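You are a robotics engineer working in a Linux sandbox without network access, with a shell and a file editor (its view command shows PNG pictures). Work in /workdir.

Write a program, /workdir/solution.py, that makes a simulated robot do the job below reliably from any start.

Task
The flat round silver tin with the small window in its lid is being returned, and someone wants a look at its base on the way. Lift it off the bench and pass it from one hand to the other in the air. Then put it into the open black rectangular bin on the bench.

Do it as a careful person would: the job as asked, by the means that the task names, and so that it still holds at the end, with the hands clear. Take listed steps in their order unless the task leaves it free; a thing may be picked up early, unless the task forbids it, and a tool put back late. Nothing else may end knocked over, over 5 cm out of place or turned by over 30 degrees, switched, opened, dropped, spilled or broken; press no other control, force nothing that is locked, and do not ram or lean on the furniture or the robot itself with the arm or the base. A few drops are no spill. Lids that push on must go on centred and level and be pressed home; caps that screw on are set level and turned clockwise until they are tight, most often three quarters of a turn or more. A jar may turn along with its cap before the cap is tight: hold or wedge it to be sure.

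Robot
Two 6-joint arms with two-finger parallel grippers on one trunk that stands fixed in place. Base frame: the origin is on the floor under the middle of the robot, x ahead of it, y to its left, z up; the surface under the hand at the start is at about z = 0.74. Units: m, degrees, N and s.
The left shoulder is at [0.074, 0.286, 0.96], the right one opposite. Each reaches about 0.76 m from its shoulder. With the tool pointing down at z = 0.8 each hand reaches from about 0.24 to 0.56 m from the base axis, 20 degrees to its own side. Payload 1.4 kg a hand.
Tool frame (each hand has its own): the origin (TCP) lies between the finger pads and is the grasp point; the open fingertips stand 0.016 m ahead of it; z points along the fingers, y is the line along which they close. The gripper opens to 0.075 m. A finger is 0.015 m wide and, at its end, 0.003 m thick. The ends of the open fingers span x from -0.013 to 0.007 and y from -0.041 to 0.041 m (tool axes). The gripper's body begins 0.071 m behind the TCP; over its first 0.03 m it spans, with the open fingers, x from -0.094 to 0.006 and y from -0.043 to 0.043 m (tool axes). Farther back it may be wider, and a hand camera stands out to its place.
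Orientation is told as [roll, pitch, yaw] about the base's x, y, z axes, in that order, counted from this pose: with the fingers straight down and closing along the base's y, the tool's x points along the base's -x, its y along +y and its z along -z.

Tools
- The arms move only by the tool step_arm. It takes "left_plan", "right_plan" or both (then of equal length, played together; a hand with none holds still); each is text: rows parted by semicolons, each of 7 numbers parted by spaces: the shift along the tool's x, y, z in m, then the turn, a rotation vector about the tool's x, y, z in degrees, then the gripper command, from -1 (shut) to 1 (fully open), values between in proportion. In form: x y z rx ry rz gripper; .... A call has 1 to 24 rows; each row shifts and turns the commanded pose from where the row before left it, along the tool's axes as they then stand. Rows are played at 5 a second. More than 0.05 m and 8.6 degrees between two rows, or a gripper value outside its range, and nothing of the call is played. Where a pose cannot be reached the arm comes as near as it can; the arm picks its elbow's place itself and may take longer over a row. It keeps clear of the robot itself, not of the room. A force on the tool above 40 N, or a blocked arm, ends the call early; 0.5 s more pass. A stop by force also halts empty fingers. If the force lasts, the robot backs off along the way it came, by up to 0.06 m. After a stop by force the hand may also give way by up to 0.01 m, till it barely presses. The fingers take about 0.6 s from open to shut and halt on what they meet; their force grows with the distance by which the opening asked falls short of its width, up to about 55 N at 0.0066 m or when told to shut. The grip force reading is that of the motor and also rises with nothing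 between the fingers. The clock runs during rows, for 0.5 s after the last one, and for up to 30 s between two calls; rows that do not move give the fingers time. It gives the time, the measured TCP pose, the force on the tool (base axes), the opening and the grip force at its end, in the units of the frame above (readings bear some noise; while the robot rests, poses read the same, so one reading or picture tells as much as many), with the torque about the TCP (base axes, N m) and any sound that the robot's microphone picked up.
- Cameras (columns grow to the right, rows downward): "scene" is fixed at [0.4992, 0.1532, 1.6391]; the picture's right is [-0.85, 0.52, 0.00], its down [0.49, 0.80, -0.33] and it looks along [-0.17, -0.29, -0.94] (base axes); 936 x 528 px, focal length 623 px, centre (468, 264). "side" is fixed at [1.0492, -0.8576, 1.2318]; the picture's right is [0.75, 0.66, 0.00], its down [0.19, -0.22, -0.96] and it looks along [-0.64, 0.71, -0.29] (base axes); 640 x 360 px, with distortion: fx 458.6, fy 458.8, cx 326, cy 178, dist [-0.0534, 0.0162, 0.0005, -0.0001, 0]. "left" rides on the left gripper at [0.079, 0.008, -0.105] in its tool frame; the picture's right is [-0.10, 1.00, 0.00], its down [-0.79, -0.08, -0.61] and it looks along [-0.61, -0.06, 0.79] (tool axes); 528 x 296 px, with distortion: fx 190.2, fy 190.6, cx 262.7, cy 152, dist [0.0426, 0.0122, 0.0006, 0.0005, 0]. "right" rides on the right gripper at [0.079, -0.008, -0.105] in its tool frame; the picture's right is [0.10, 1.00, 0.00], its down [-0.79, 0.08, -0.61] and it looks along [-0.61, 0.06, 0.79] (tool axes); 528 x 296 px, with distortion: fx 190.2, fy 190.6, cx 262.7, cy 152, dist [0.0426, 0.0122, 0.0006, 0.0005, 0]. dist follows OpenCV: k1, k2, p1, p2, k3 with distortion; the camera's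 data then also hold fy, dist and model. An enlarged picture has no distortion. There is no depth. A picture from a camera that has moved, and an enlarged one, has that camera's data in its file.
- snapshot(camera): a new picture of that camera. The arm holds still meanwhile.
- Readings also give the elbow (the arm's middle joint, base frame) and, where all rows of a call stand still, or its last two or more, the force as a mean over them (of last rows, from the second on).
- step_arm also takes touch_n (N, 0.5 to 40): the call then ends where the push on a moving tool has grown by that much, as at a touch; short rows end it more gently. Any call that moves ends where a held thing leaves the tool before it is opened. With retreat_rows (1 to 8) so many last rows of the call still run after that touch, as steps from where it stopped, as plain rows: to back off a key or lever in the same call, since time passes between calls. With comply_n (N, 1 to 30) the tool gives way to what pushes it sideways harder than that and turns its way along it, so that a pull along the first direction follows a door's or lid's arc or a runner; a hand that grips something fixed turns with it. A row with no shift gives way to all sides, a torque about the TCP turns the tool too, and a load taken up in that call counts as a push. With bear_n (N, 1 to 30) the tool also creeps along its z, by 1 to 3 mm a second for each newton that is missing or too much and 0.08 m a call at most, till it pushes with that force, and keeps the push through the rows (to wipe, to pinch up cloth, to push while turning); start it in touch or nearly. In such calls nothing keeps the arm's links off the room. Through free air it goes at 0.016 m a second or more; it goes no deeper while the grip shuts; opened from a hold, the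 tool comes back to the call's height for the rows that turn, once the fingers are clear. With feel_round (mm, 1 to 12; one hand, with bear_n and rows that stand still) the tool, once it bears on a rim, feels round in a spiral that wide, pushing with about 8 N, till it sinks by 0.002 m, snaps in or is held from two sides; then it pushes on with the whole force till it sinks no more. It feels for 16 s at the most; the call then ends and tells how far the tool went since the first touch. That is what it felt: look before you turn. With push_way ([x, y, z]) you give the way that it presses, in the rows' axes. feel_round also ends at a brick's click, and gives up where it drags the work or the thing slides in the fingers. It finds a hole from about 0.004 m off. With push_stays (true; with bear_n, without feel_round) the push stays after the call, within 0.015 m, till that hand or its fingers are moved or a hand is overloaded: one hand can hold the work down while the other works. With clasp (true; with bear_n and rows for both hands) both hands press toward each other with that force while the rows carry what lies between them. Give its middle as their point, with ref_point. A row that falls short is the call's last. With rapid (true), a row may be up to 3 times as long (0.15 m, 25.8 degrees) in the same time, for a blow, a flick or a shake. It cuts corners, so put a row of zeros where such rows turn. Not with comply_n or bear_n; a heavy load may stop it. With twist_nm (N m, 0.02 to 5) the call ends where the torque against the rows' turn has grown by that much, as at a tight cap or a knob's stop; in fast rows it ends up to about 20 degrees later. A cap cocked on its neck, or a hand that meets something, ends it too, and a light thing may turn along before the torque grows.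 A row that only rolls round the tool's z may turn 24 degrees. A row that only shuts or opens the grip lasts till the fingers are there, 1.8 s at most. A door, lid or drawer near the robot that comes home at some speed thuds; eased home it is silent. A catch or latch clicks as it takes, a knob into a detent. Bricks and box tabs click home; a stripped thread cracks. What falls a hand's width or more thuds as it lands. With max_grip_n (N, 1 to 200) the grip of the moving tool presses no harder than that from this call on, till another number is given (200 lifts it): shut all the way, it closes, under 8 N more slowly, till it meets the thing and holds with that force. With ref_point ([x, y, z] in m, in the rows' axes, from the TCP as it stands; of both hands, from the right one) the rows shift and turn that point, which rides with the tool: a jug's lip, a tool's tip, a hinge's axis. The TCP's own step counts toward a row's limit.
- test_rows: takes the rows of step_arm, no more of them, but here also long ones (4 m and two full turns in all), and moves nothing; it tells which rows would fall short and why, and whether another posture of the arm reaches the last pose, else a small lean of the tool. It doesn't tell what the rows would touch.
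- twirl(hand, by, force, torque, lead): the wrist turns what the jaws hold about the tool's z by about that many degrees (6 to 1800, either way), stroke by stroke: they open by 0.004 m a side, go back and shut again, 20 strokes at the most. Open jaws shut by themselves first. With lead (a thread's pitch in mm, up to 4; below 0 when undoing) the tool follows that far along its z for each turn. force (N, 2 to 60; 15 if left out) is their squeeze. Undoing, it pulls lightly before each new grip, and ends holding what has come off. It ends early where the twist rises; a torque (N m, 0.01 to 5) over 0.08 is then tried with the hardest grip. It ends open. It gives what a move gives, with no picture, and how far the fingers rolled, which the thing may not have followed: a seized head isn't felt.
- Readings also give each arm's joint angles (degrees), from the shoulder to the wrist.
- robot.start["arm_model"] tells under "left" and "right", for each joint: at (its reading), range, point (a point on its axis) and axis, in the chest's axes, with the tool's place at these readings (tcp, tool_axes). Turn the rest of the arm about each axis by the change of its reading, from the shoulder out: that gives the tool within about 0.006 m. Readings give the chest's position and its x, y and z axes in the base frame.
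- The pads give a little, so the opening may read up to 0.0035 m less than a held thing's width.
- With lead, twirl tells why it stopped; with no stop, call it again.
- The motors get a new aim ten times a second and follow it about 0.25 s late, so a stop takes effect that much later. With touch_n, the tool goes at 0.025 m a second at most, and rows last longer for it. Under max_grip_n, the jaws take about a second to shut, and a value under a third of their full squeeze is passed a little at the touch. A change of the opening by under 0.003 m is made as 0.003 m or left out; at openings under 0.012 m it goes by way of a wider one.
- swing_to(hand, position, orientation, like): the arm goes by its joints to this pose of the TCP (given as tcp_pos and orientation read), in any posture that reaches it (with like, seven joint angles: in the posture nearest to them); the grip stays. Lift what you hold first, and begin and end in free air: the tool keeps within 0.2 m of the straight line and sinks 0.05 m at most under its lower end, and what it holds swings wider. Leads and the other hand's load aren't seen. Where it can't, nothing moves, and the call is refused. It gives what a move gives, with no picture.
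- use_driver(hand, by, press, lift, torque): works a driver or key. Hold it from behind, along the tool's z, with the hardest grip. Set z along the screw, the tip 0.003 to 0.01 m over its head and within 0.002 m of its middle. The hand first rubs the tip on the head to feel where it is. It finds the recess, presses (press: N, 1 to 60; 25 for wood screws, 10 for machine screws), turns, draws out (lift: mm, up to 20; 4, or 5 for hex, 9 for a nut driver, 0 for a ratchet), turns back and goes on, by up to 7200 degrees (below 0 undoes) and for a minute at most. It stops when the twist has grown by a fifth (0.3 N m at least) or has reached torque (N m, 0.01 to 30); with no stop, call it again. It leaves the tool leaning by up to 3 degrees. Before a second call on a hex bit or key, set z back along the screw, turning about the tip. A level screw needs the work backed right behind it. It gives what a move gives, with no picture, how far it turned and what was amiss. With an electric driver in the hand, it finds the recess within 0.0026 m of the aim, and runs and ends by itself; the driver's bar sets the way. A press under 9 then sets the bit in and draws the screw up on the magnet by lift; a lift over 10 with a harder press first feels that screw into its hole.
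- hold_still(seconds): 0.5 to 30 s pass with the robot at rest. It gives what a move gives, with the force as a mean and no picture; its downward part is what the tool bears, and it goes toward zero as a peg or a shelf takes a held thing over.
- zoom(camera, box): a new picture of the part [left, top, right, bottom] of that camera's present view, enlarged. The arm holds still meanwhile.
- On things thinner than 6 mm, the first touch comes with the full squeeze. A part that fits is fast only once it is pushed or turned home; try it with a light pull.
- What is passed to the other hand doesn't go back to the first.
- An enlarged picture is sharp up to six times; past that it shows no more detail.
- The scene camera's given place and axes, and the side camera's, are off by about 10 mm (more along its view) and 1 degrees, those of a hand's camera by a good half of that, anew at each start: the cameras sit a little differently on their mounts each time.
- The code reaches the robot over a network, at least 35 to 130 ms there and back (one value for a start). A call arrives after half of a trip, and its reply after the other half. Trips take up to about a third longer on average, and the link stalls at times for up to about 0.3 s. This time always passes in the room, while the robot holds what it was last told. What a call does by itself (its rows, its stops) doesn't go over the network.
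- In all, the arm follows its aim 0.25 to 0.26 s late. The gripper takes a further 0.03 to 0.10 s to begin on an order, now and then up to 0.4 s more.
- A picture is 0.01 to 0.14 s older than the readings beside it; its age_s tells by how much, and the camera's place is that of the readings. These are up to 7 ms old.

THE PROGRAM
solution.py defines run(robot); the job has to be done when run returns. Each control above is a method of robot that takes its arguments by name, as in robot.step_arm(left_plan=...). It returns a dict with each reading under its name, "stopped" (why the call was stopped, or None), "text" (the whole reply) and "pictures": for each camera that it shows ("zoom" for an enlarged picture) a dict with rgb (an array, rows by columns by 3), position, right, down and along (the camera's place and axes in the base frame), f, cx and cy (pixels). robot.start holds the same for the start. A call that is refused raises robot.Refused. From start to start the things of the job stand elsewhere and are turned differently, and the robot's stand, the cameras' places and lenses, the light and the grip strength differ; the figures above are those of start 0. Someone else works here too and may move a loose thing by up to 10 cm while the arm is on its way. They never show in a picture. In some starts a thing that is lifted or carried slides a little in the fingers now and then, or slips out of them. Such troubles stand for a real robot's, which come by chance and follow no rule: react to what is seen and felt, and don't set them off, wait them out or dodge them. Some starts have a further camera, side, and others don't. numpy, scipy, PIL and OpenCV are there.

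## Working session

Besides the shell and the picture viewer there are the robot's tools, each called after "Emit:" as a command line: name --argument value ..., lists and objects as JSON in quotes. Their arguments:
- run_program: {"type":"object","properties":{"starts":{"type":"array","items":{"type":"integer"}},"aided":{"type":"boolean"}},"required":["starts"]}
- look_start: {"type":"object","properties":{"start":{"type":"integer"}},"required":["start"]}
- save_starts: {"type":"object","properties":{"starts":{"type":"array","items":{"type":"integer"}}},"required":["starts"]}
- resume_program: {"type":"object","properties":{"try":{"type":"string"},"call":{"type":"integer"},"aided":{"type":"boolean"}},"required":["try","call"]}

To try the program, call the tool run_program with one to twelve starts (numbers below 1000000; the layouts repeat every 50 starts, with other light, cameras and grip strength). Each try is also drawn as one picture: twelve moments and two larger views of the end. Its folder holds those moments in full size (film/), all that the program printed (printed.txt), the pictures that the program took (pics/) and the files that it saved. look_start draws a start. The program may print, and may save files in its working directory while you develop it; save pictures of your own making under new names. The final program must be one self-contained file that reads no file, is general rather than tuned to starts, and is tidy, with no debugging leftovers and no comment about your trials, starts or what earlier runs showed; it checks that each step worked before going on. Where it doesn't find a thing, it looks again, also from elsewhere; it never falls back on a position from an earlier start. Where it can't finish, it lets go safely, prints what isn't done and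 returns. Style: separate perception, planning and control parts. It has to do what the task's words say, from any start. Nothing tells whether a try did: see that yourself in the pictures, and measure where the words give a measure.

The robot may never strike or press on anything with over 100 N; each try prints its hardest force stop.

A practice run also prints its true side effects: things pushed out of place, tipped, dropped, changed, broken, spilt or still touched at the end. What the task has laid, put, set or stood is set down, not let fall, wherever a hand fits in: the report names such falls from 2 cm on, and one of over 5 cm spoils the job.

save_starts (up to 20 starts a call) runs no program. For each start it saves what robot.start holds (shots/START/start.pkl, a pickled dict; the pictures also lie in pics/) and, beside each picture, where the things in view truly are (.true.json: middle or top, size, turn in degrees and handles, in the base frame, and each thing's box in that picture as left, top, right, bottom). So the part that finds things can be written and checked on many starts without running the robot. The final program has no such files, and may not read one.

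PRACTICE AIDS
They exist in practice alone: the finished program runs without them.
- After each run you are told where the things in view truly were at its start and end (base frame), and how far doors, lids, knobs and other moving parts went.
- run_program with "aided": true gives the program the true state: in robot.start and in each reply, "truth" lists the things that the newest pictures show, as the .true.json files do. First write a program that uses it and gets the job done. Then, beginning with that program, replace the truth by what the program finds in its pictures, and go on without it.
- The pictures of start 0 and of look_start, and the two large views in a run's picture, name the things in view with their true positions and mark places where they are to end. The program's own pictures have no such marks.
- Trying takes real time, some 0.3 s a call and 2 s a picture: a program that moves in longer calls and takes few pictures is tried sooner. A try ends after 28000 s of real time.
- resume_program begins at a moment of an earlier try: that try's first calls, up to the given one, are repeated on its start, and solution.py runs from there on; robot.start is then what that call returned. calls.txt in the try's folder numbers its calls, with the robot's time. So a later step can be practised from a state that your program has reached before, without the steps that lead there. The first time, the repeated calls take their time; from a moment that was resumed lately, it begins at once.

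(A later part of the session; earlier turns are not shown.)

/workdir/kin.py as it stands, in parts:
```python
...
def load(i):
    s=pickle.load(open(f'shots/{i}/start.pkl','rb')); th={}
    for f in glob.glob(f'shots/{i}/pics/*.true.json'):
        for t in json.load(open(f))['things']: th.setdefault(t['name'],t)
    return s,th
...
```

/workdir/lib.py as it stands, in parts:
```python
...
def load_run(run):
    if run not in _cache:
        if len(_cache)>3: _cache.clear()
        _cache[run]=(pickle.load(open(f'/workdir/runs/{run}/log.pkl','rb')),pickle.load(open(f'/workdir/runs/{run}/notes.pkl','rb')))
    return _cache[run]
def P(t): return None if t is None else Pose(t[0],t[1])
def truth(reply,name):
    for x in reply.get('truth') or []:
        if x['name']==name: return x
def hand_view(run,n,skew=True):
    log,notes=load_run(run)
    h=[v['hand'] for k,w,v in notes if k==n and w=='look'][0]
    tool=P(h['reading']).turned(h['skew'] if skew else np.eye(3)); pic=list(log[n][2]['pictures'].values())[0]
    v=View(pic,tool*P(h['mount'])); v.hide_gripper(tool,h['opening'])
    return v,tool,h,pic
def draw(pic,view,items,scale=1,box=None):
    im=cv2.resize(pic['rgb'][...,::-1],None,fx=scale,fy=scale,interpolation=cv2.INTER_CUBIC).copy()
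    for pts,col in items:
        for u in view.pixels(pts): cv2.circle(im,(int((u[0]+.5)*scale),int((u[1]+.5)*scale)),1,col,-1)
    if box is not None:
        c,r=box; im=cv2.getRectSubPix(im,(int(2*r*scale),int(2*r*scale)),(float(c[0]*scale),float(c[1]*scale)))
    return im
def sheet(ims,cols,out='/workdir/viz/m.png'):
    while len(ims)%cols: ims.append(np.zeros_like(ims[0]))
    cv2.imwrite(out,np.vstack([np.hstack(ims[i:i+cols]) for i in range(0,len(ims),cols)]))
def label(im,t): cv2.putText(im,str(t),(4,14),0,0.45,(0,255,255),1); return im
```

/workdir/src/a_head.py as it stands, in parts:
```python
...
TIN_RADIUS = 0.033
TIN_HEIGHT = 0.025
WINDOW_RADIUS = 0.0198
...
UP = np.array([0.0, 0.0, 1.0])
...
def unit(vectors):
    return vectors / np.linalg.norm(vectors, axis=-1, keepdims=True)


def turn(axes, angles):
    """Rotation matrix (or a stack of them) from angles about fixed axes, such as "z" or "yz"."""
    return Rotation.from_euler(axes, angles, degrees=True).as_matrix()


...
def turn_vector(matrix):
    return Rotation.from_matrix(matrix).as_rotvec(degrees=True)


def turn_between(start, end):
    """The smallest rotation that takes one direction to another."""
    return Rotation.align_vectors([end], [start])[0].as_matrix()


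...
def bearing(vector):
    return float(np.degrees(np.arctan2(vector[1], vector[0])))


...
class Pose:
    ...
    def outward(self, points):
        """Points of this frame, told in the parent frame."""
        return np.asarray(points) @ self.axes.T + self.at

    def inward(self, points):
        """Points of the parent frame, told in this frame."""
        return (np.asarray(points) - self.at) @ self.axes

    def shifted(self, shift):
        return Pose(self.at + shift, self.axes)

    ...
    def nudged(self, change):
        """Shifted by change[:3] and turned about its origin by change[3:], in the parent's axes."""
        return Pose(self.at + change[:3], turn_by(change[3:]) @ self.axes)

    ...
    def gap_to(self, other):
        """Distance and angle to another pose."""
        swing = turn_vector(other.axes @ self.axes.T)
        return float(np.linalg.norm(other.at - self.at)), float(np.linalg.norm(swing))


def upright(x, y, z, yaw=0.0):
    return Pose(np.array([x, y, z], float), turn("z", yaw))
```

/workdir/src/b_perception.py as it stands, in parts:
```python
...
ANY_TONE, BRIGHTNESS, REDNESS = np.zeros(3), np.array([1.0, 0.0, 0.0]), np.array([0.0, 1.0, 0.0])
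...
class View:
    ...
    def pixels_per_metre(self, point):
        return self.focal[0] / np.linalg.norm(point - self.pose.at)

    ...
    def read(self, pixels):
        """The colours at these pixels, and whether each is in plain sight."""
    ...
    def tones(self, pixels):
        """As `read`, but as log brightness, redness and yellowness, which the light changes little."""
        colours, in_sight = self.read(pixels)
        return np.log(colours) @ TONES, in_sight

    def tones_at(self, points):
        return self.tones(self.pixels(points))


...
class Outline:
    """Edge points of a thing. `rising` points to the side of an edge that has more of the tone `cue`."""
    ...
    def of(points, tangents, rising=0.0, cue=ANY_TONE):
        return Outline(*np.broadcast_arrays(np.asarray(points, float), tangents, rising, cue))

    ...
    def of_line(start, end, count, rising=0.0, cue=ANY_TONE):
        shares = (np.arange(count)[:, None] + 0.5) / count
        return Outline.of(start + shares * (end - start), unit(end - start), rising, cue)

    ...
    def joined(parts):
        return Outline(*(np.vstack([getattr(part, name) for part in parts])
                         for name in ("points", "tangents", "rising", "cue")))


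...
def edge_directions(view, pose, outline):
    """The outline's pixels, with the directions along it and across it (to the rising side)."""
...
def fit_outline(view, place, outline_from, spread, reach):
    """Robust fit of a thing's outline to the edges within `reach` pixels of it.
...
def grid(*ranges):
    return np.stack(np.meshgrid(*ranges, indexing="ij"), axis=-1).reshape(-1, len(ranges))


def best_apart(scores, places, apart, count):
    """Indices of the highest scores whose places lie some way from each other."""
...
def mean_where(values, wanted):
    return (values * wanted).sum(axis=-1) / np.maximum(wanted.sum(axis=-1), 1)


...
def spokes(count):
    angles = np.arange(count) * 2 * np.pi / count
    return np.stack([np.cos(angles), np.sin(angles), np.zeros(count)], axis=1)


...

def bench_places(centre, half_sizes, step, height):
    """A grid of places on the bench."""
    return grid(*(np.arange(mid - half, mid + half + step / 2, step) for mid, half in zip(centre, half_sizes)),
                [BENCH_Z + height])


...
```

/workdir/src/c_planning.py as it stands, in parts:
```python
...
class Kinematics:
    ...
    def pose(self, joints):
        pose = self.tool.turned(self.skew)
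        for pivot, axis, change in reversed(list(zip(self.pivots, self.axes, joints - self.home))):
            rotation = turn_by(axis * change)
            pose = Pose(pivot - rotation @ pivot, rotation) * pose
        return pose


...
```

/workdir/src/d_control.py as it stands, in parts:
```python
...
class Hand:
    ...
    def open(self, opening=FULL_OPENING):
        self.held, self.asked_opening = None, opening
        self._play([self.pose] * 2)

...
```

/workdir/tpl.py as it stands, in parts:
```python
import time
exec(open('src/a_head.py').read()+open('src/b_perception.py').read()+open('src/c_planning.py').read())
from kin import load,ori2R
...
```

View /workdir/viz/m.png

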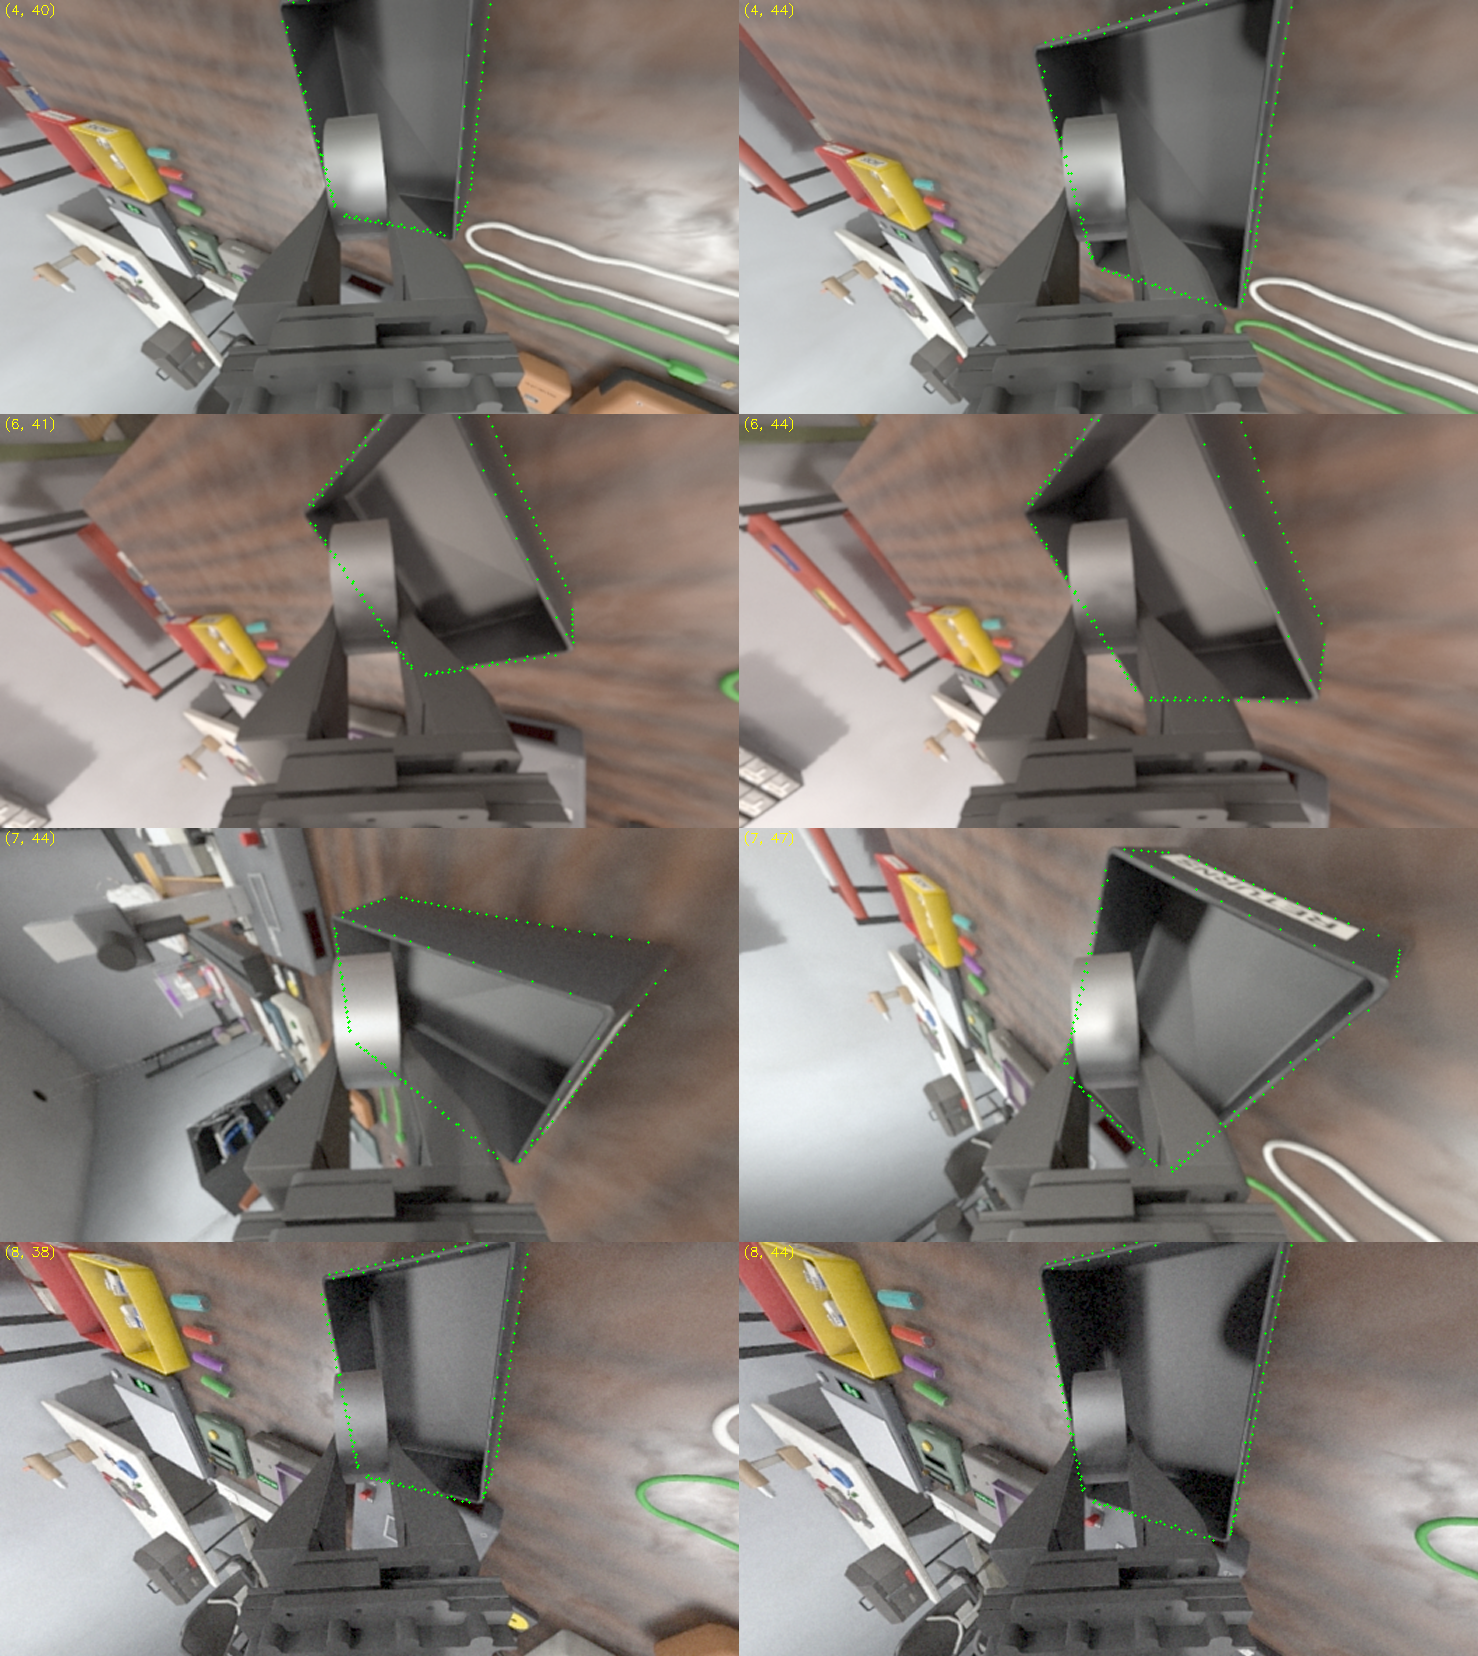

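```bash
cd /workdir && sed -i 's/^BIN_WALL = .*/BIN_WALL = 0.004/' src/a_head.py && python3 - <<'EOF'
p='src/b_perception.py'; s=open(p).read()
s=s.replace('''def bench_places(''','''def body_outline(camera):
    """All edges of the tin that a camera at this place in its frame can see."""
    out = spokes(48)
    along = np.cross(UP, out)
    facing = out @ camera > TIN_RADIUS
    parts = []
    for side in (1, -1):
        face = side * UP * TIN_HEIGHT / 2
        slope = side * unit(camera - face)[2]
        seen = facing | (slope > 0.05)
        parts.append(Outline.of(TIN_RADIUS * out[seen] + face, along[seen]))
        if side == 1 and slope > 0.15:
            parts.append(Outline.of(WINDOW_RADIUS * out[::2] + face, along[::2], out[::2], BRIGHTNESS))
        graze = np.degrees(np.arccos(min(TIN_RADIUS / np.linalg.norm(camera[:2]), 1)))
        flank = TIN_RADIUS * turn("z", bearing(camera) + side * graze)[:, 0]
        parts.append(Outline.of_line(flank - 0.9 * face, flank + 0.9 * face, 7))
    return Outline.joined(parts)


def body_likeness(view, pose, shifts):
    """How well edges follow the tin's outline round a smooth, colourless wall, for each shift of `pose`."""
    camera = pose.inward(view.pose.at)
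    outline = body_outline(camera)
    _, along, across = edge_directions(view, pose, outline)
    pixels = view.pixels(pose.outward(outline.points) + shifts[:, None])
    steps = [np.linalg.norm(view.tones(pixels + 1.5 * way)[0] - view.tones(pixels - 1.5 * way)[0], axis=2)
             for way in (across, along)]
    edges = mean_where((steps[0] - steps[1]) / (steps[0] + steps[1] + 0.15), view.read(pixels)[1])
    wall = TIN_RADIUS * turn("z", bearing(camera) + np.arange(-50, 51, 12.5)[:, None])[..., 0]
    upper, lower = (view.tones_at(pose.outward(wall + side * UP * 0.007) + shifts[:, None])[0] for side in (1, -1))
    colour = np.linalg.norm((upper + lower)[..., 1:] / 2, axis=2).mean(axis=1)
    return edges - 0.5 * colour - 0.5 * np.linalg.norm(upper - lower, axis=2).mean(axis=1)


def find_raised_tin(view, expected, reach, slant):
    """The tin in the air, within about `reach` and `slant` degrees of where it is expected, or None."""
    ray = unit(expected.at - view.pose.at)
    sideways = np.arange(-reach, reach + 1e-6, 1.5 / view.pixels_per_metre(expected.at))
    shifts = grid(sideways, sideways, np.arange(-reach, reach + 1e-6, 0.01)) @ turn_between(UP, ray).T
    scores = body_likeness(view, expected, shifts) - 0.1 * (np.linalg.norm(shifts, axis=1) / reach) ** 2
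    found = []
    for index in best_apart(scores + 1, shifts, 0.006, 6):
        rough = expected.shifted(shifts[index])
        fit = fit_outline(view, lambda change, rough=rough: rough * upright(0, 0, 0).nudged(np.r_[change, 0.0]),
                          body_outline, np.array([0.006] * 3 + [slant] * 2), 5.0)
        found.append((fit.fitting + body_likeness(view, fit.pose, np.zeros((1, 3)))[0], fit))
    score, fit = max(found, key=lambda pair: pair[0])
    fit.score=score; fit.found=found
    return fit


def bench_places(''')
open(p,'w').write(s)
EOF
cat > t8.py <<'EOF'
from lib import *
ims=[]; rng=np.random.default_rng(1)
for i in (4,6,7,8):
    run=f'006_start{i}'; log,notes=load_run(run)
    n0,E=[(n,P(v['expected'])) for n,w,v in notes if w=='pass look'][0]
    for n in [n for n,w,v in notes if w=='look' and n>=n0][:4]:
            view,tool,h,pic=hand_view(run,n,False)
            t=time.process_time(); f=find_raised_tin(view,E,0.03,4); B=f.pose
            print(i,n,'off',E.inward(B.at)*1e3,'true',E.inward(truth(log[n][2],'desiccant tin')['centre'])*1e3,turn_vector(E.axes.T@B.axes),'sight %.2f fit %.2f score %.2f'%(f.in_sight,f.fitting,f.score),'others',[(round(float(s),2),int(1e3*g.pose.gap_to(B)[0])) for s,g in f.found if g.pose.gap_to(B)[0]>.003][:3],'%.2fs'%((time.process_time()-t)))
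            im=draw({'rgb':(255*(pic['rgb']/255.)**0.6).astype(np.uint8)},view,[(B.outward(body_outline(B.inward(view.pose.at)).points),(0,255,0))],2.2,(view.pixels(E.at),60))
            ims.append(label(im,(i,n)))
sheet(ims,4)
EOF
python3 t8.py
```

```text
4 24 off [-11.5  -5.    9.2] true [-7.4 -1.  -6.7] [-0.6  2.5 -0. ] sight 1.00 fit 0.82 score 1.10 others [(1.06, 7), (0.87, 15)] 0.47s
4 27 off [-0.3  2.6  6.5] true [-7.4 -1.  -6.7] [-0.8  2.5  0. ] sight 1.00 fit 0.82 score 1.08 others [(0.96, 5), (1.06, 3), (1.06, 3)] 0.41s
4 29 off [7.2 0.8 2.6] true [-7.4 -1.  -6.7] [-0.1 -0.5 -0. ] sight 1.00 fit 0.82 score 1.01 others [(0.99, 10), (0.99, 9), (0.97, 4)] 0.34s
4 31 off [-2.2  6.2  5.3] true [-7.4 -1.  -6.7] [-1.1  2.4 -0. ] sight 1.00 fit 0.84 score 0.99 others [(0.61, 20), (0.66, 33), (0.5, 13)] 0.53s
6 26 off [-14.5  -1.8  -0. ] true [-8.2  3.6 -2.6] [ 2.  -0.3  0. ] sight 1.00 fit 0.81 score 0.98 others [(0.96, 4), (0.96, 6), (0.81, 17)] 0.41s
6 28 off [-5.5  5.8  2.6] true [-8.   2.6 -2.7] [2.5 0.6 0. ] sight 1.00 fit 0.77 score 0.93 others [(0.64, 10), (0.79, 14), (0.92, 3)] 0.38s
6 31 off [6.3 4.4 4.3] true [-8.   2.6 -2.7] [-0.1  1.4 -0. ] sight 1.00 fit 0.79 score 0.85 others [(0.83, 8), (0.75, 5), (0.8, 11)] 0.27s
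6 33 off [-7.1  6.3  4.5] true [-8.   2.6 -2.7] [2.  0.1 0. ] sight 1.00 fit 0.77 score 0.82 others [(0.45, 12), (0.42, 23), (0.42, 11)] 0.51s
7 28 off [ 5.4  0.2 12.4] true [9.4 7.7 7.3] [-6.1  3.4  0. ] sight 1.00 fit 0.90 score 1.16 others [(0.85, 14), (0.78, 24), (1.14, 3)] 0.42s
7 30 off [ 7.7  7.  11.6] true [9.4 7.7 7.3] [-6.3  3.5  0. ] sight 1.00 fit 0.87 score 1.10 others [(0.89, 10), (0.95, 14), (0.71, 23)] 0.42s
7 33 off [ 2.5  8.8 12.7] true [9.4 7.7 7.3] [-5.9  1.1  0. ] sight 1.00 fit 0.75 score 0.97 others [(0.79, 8), (0.83, 6), (0.64, 12)] 0.37s
7 35 off [ 3.7 12.2 13.9] true [9.4 7.7 7.3] [-0.9  1.7  0. ] sight 0.85 fit 0.74 score 0.87 others [(0.71, 14), (0.75, 7), (0.44, 14)] 0.60s
8 23 off [-6.7 -6.7 -2.5] true [-4.2 -0.1 -4.6] [-2.1 -1.4  0. ] sight 1.00 fit 0.84 score 1.12 others [(1.11, 8), (1.08, 9)] 0.41s
8 25 off [-12.  -13.   -5.9] true [-4.2 -0.1 -4.6] [-2.4  0.1 -0. ] sight 1.00 fit 0.78 score 1.00 others [(0.97, 11), (0.96, 13), (0.96, 11)] 0.46s
8 28 off [ 8.  -3.5 -3.7] true [-3.9 -0.1 -3.6] [0.3 0.8 0. ] sight 1.00 fit 0.83 score 0.95 others [(0.91, 3), (0.93, 5), (0.79, 10)] 0.36s
8 30 off [-8.1  0.7 -1.4] true [-3.9 -0.1 -3.6] [-1.7 -2.4 -0. ] sight 1.00 fit 0.82 score 1.02 others [(0.94, 7), (0.86, 21), (0.7, 13)] 0.51s
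```

View /workdir/viz/m.png

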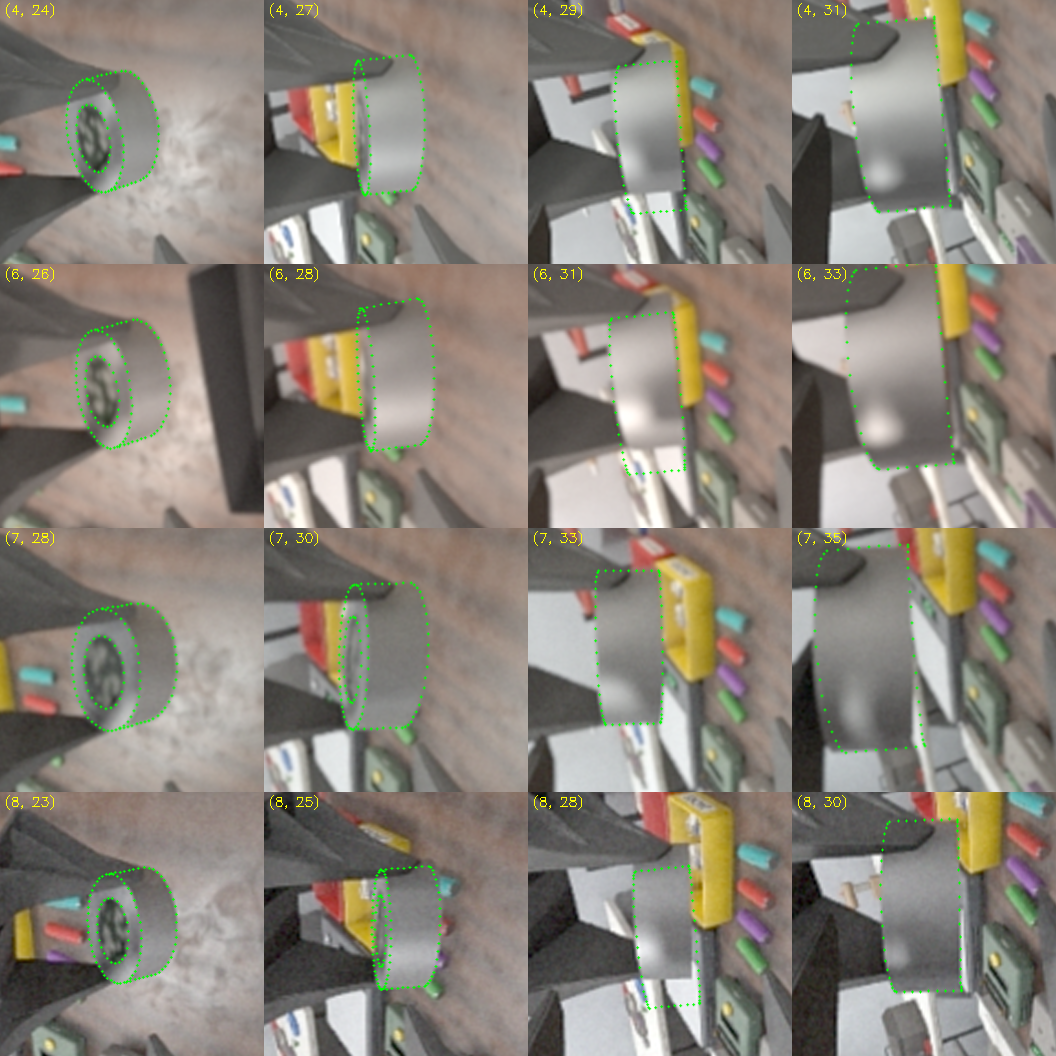

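```bash
cd /workdir && cat > t9.py <<'EOF'
from lib import *
allth={}
for i in range(50):
    s,th=load(i)
    for k,v in th.items(): allth.setdefault(k,[]).append((i,v))
for k,l in allth.items():
    c=np.array([v['centre'] for i,v in l if 'centre' in v])
    if len(c)==0: print(k,l[0]); continue
    v=l[0][1]; print(k,len(l),'x',c[:,0].min(),c[:,0].max(),'y',c[:,1].min(),c[:,1].max(),'z',c[0,2],v.get('size'),v.get('yaw'),v.get('foot_top_z'))
EOF
python3 t9.py; python3 - <<'EOF'
from PIL import Image
a=[Image.open(f'/workdir/shots/{i}/pics/000_scene.png').resize((702,396)) for i in (5,19)]
im=Image.new('RGB',(1404,396)); im.paste(a[0],(0,0)); im.paste(a[1],(702,0)); im.save('/workdir/viz/m.png')
EOF
```

```text
desiccant tin 50 x 0.361 0.715 y -0.308 0.017 z 0.752 [0.066, 0.066, 0.025] -98.0 [0.74, 0.765]
returns bin 50 x 0.408 0.64 y -0.037 0.212 z 0.775 [0.14, 0.2, 0.07] -11.0 [0.74, 0.81]
lithium cell 41 x 0.518 0.618 y -0.37 -0.27 z 0.749 [0.066, 0.017, 0.018] -83.0 [0.74, 0.758]
keystone jack 32 x 0.516 0.617 y -0.47 -0.37 z 0.755 [0.017, 0.031, 0.022] -98.0 [0.744, 0.766]
white test lead 21 x 0.501 0.601 y 0.324 0.424 z 0.743 None None None
jacks bin 11 x 0.565 0.615 y -0.51 -0.41 z 0.762 [0.12, 0.15, 0.045] -90.0 [0.74, 0.785]
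insert press power switch 4 x 0.684 0.684 y 0.022 0.072 z 0.795 None None None
insert press handle 2 x 0.753 0.753 y 0.14 0.14 z 0.957 None None None
green test lead 5 x 0.571 0.621 y 0.374 0.424 z 0.743 None None None
dead cells bin 3 x 0.615 0.615 y -0.555 -0.555 z 0.762 [0.13, 0.15, 0.045] -90.0 [0.74, 0.785]
white lead first plug 1 x 0.522 0.522 y 0.548 0.548 z 0.746 [0.014, 0.012, 0.04] 0.0 [0.74, 0.752]
white lead second plug 1 x 0.482 0.482 y 0.573 0.573 z 0.746 [0.014, 0.012, 0.04] 0.0 [0.74, 0.752]
```

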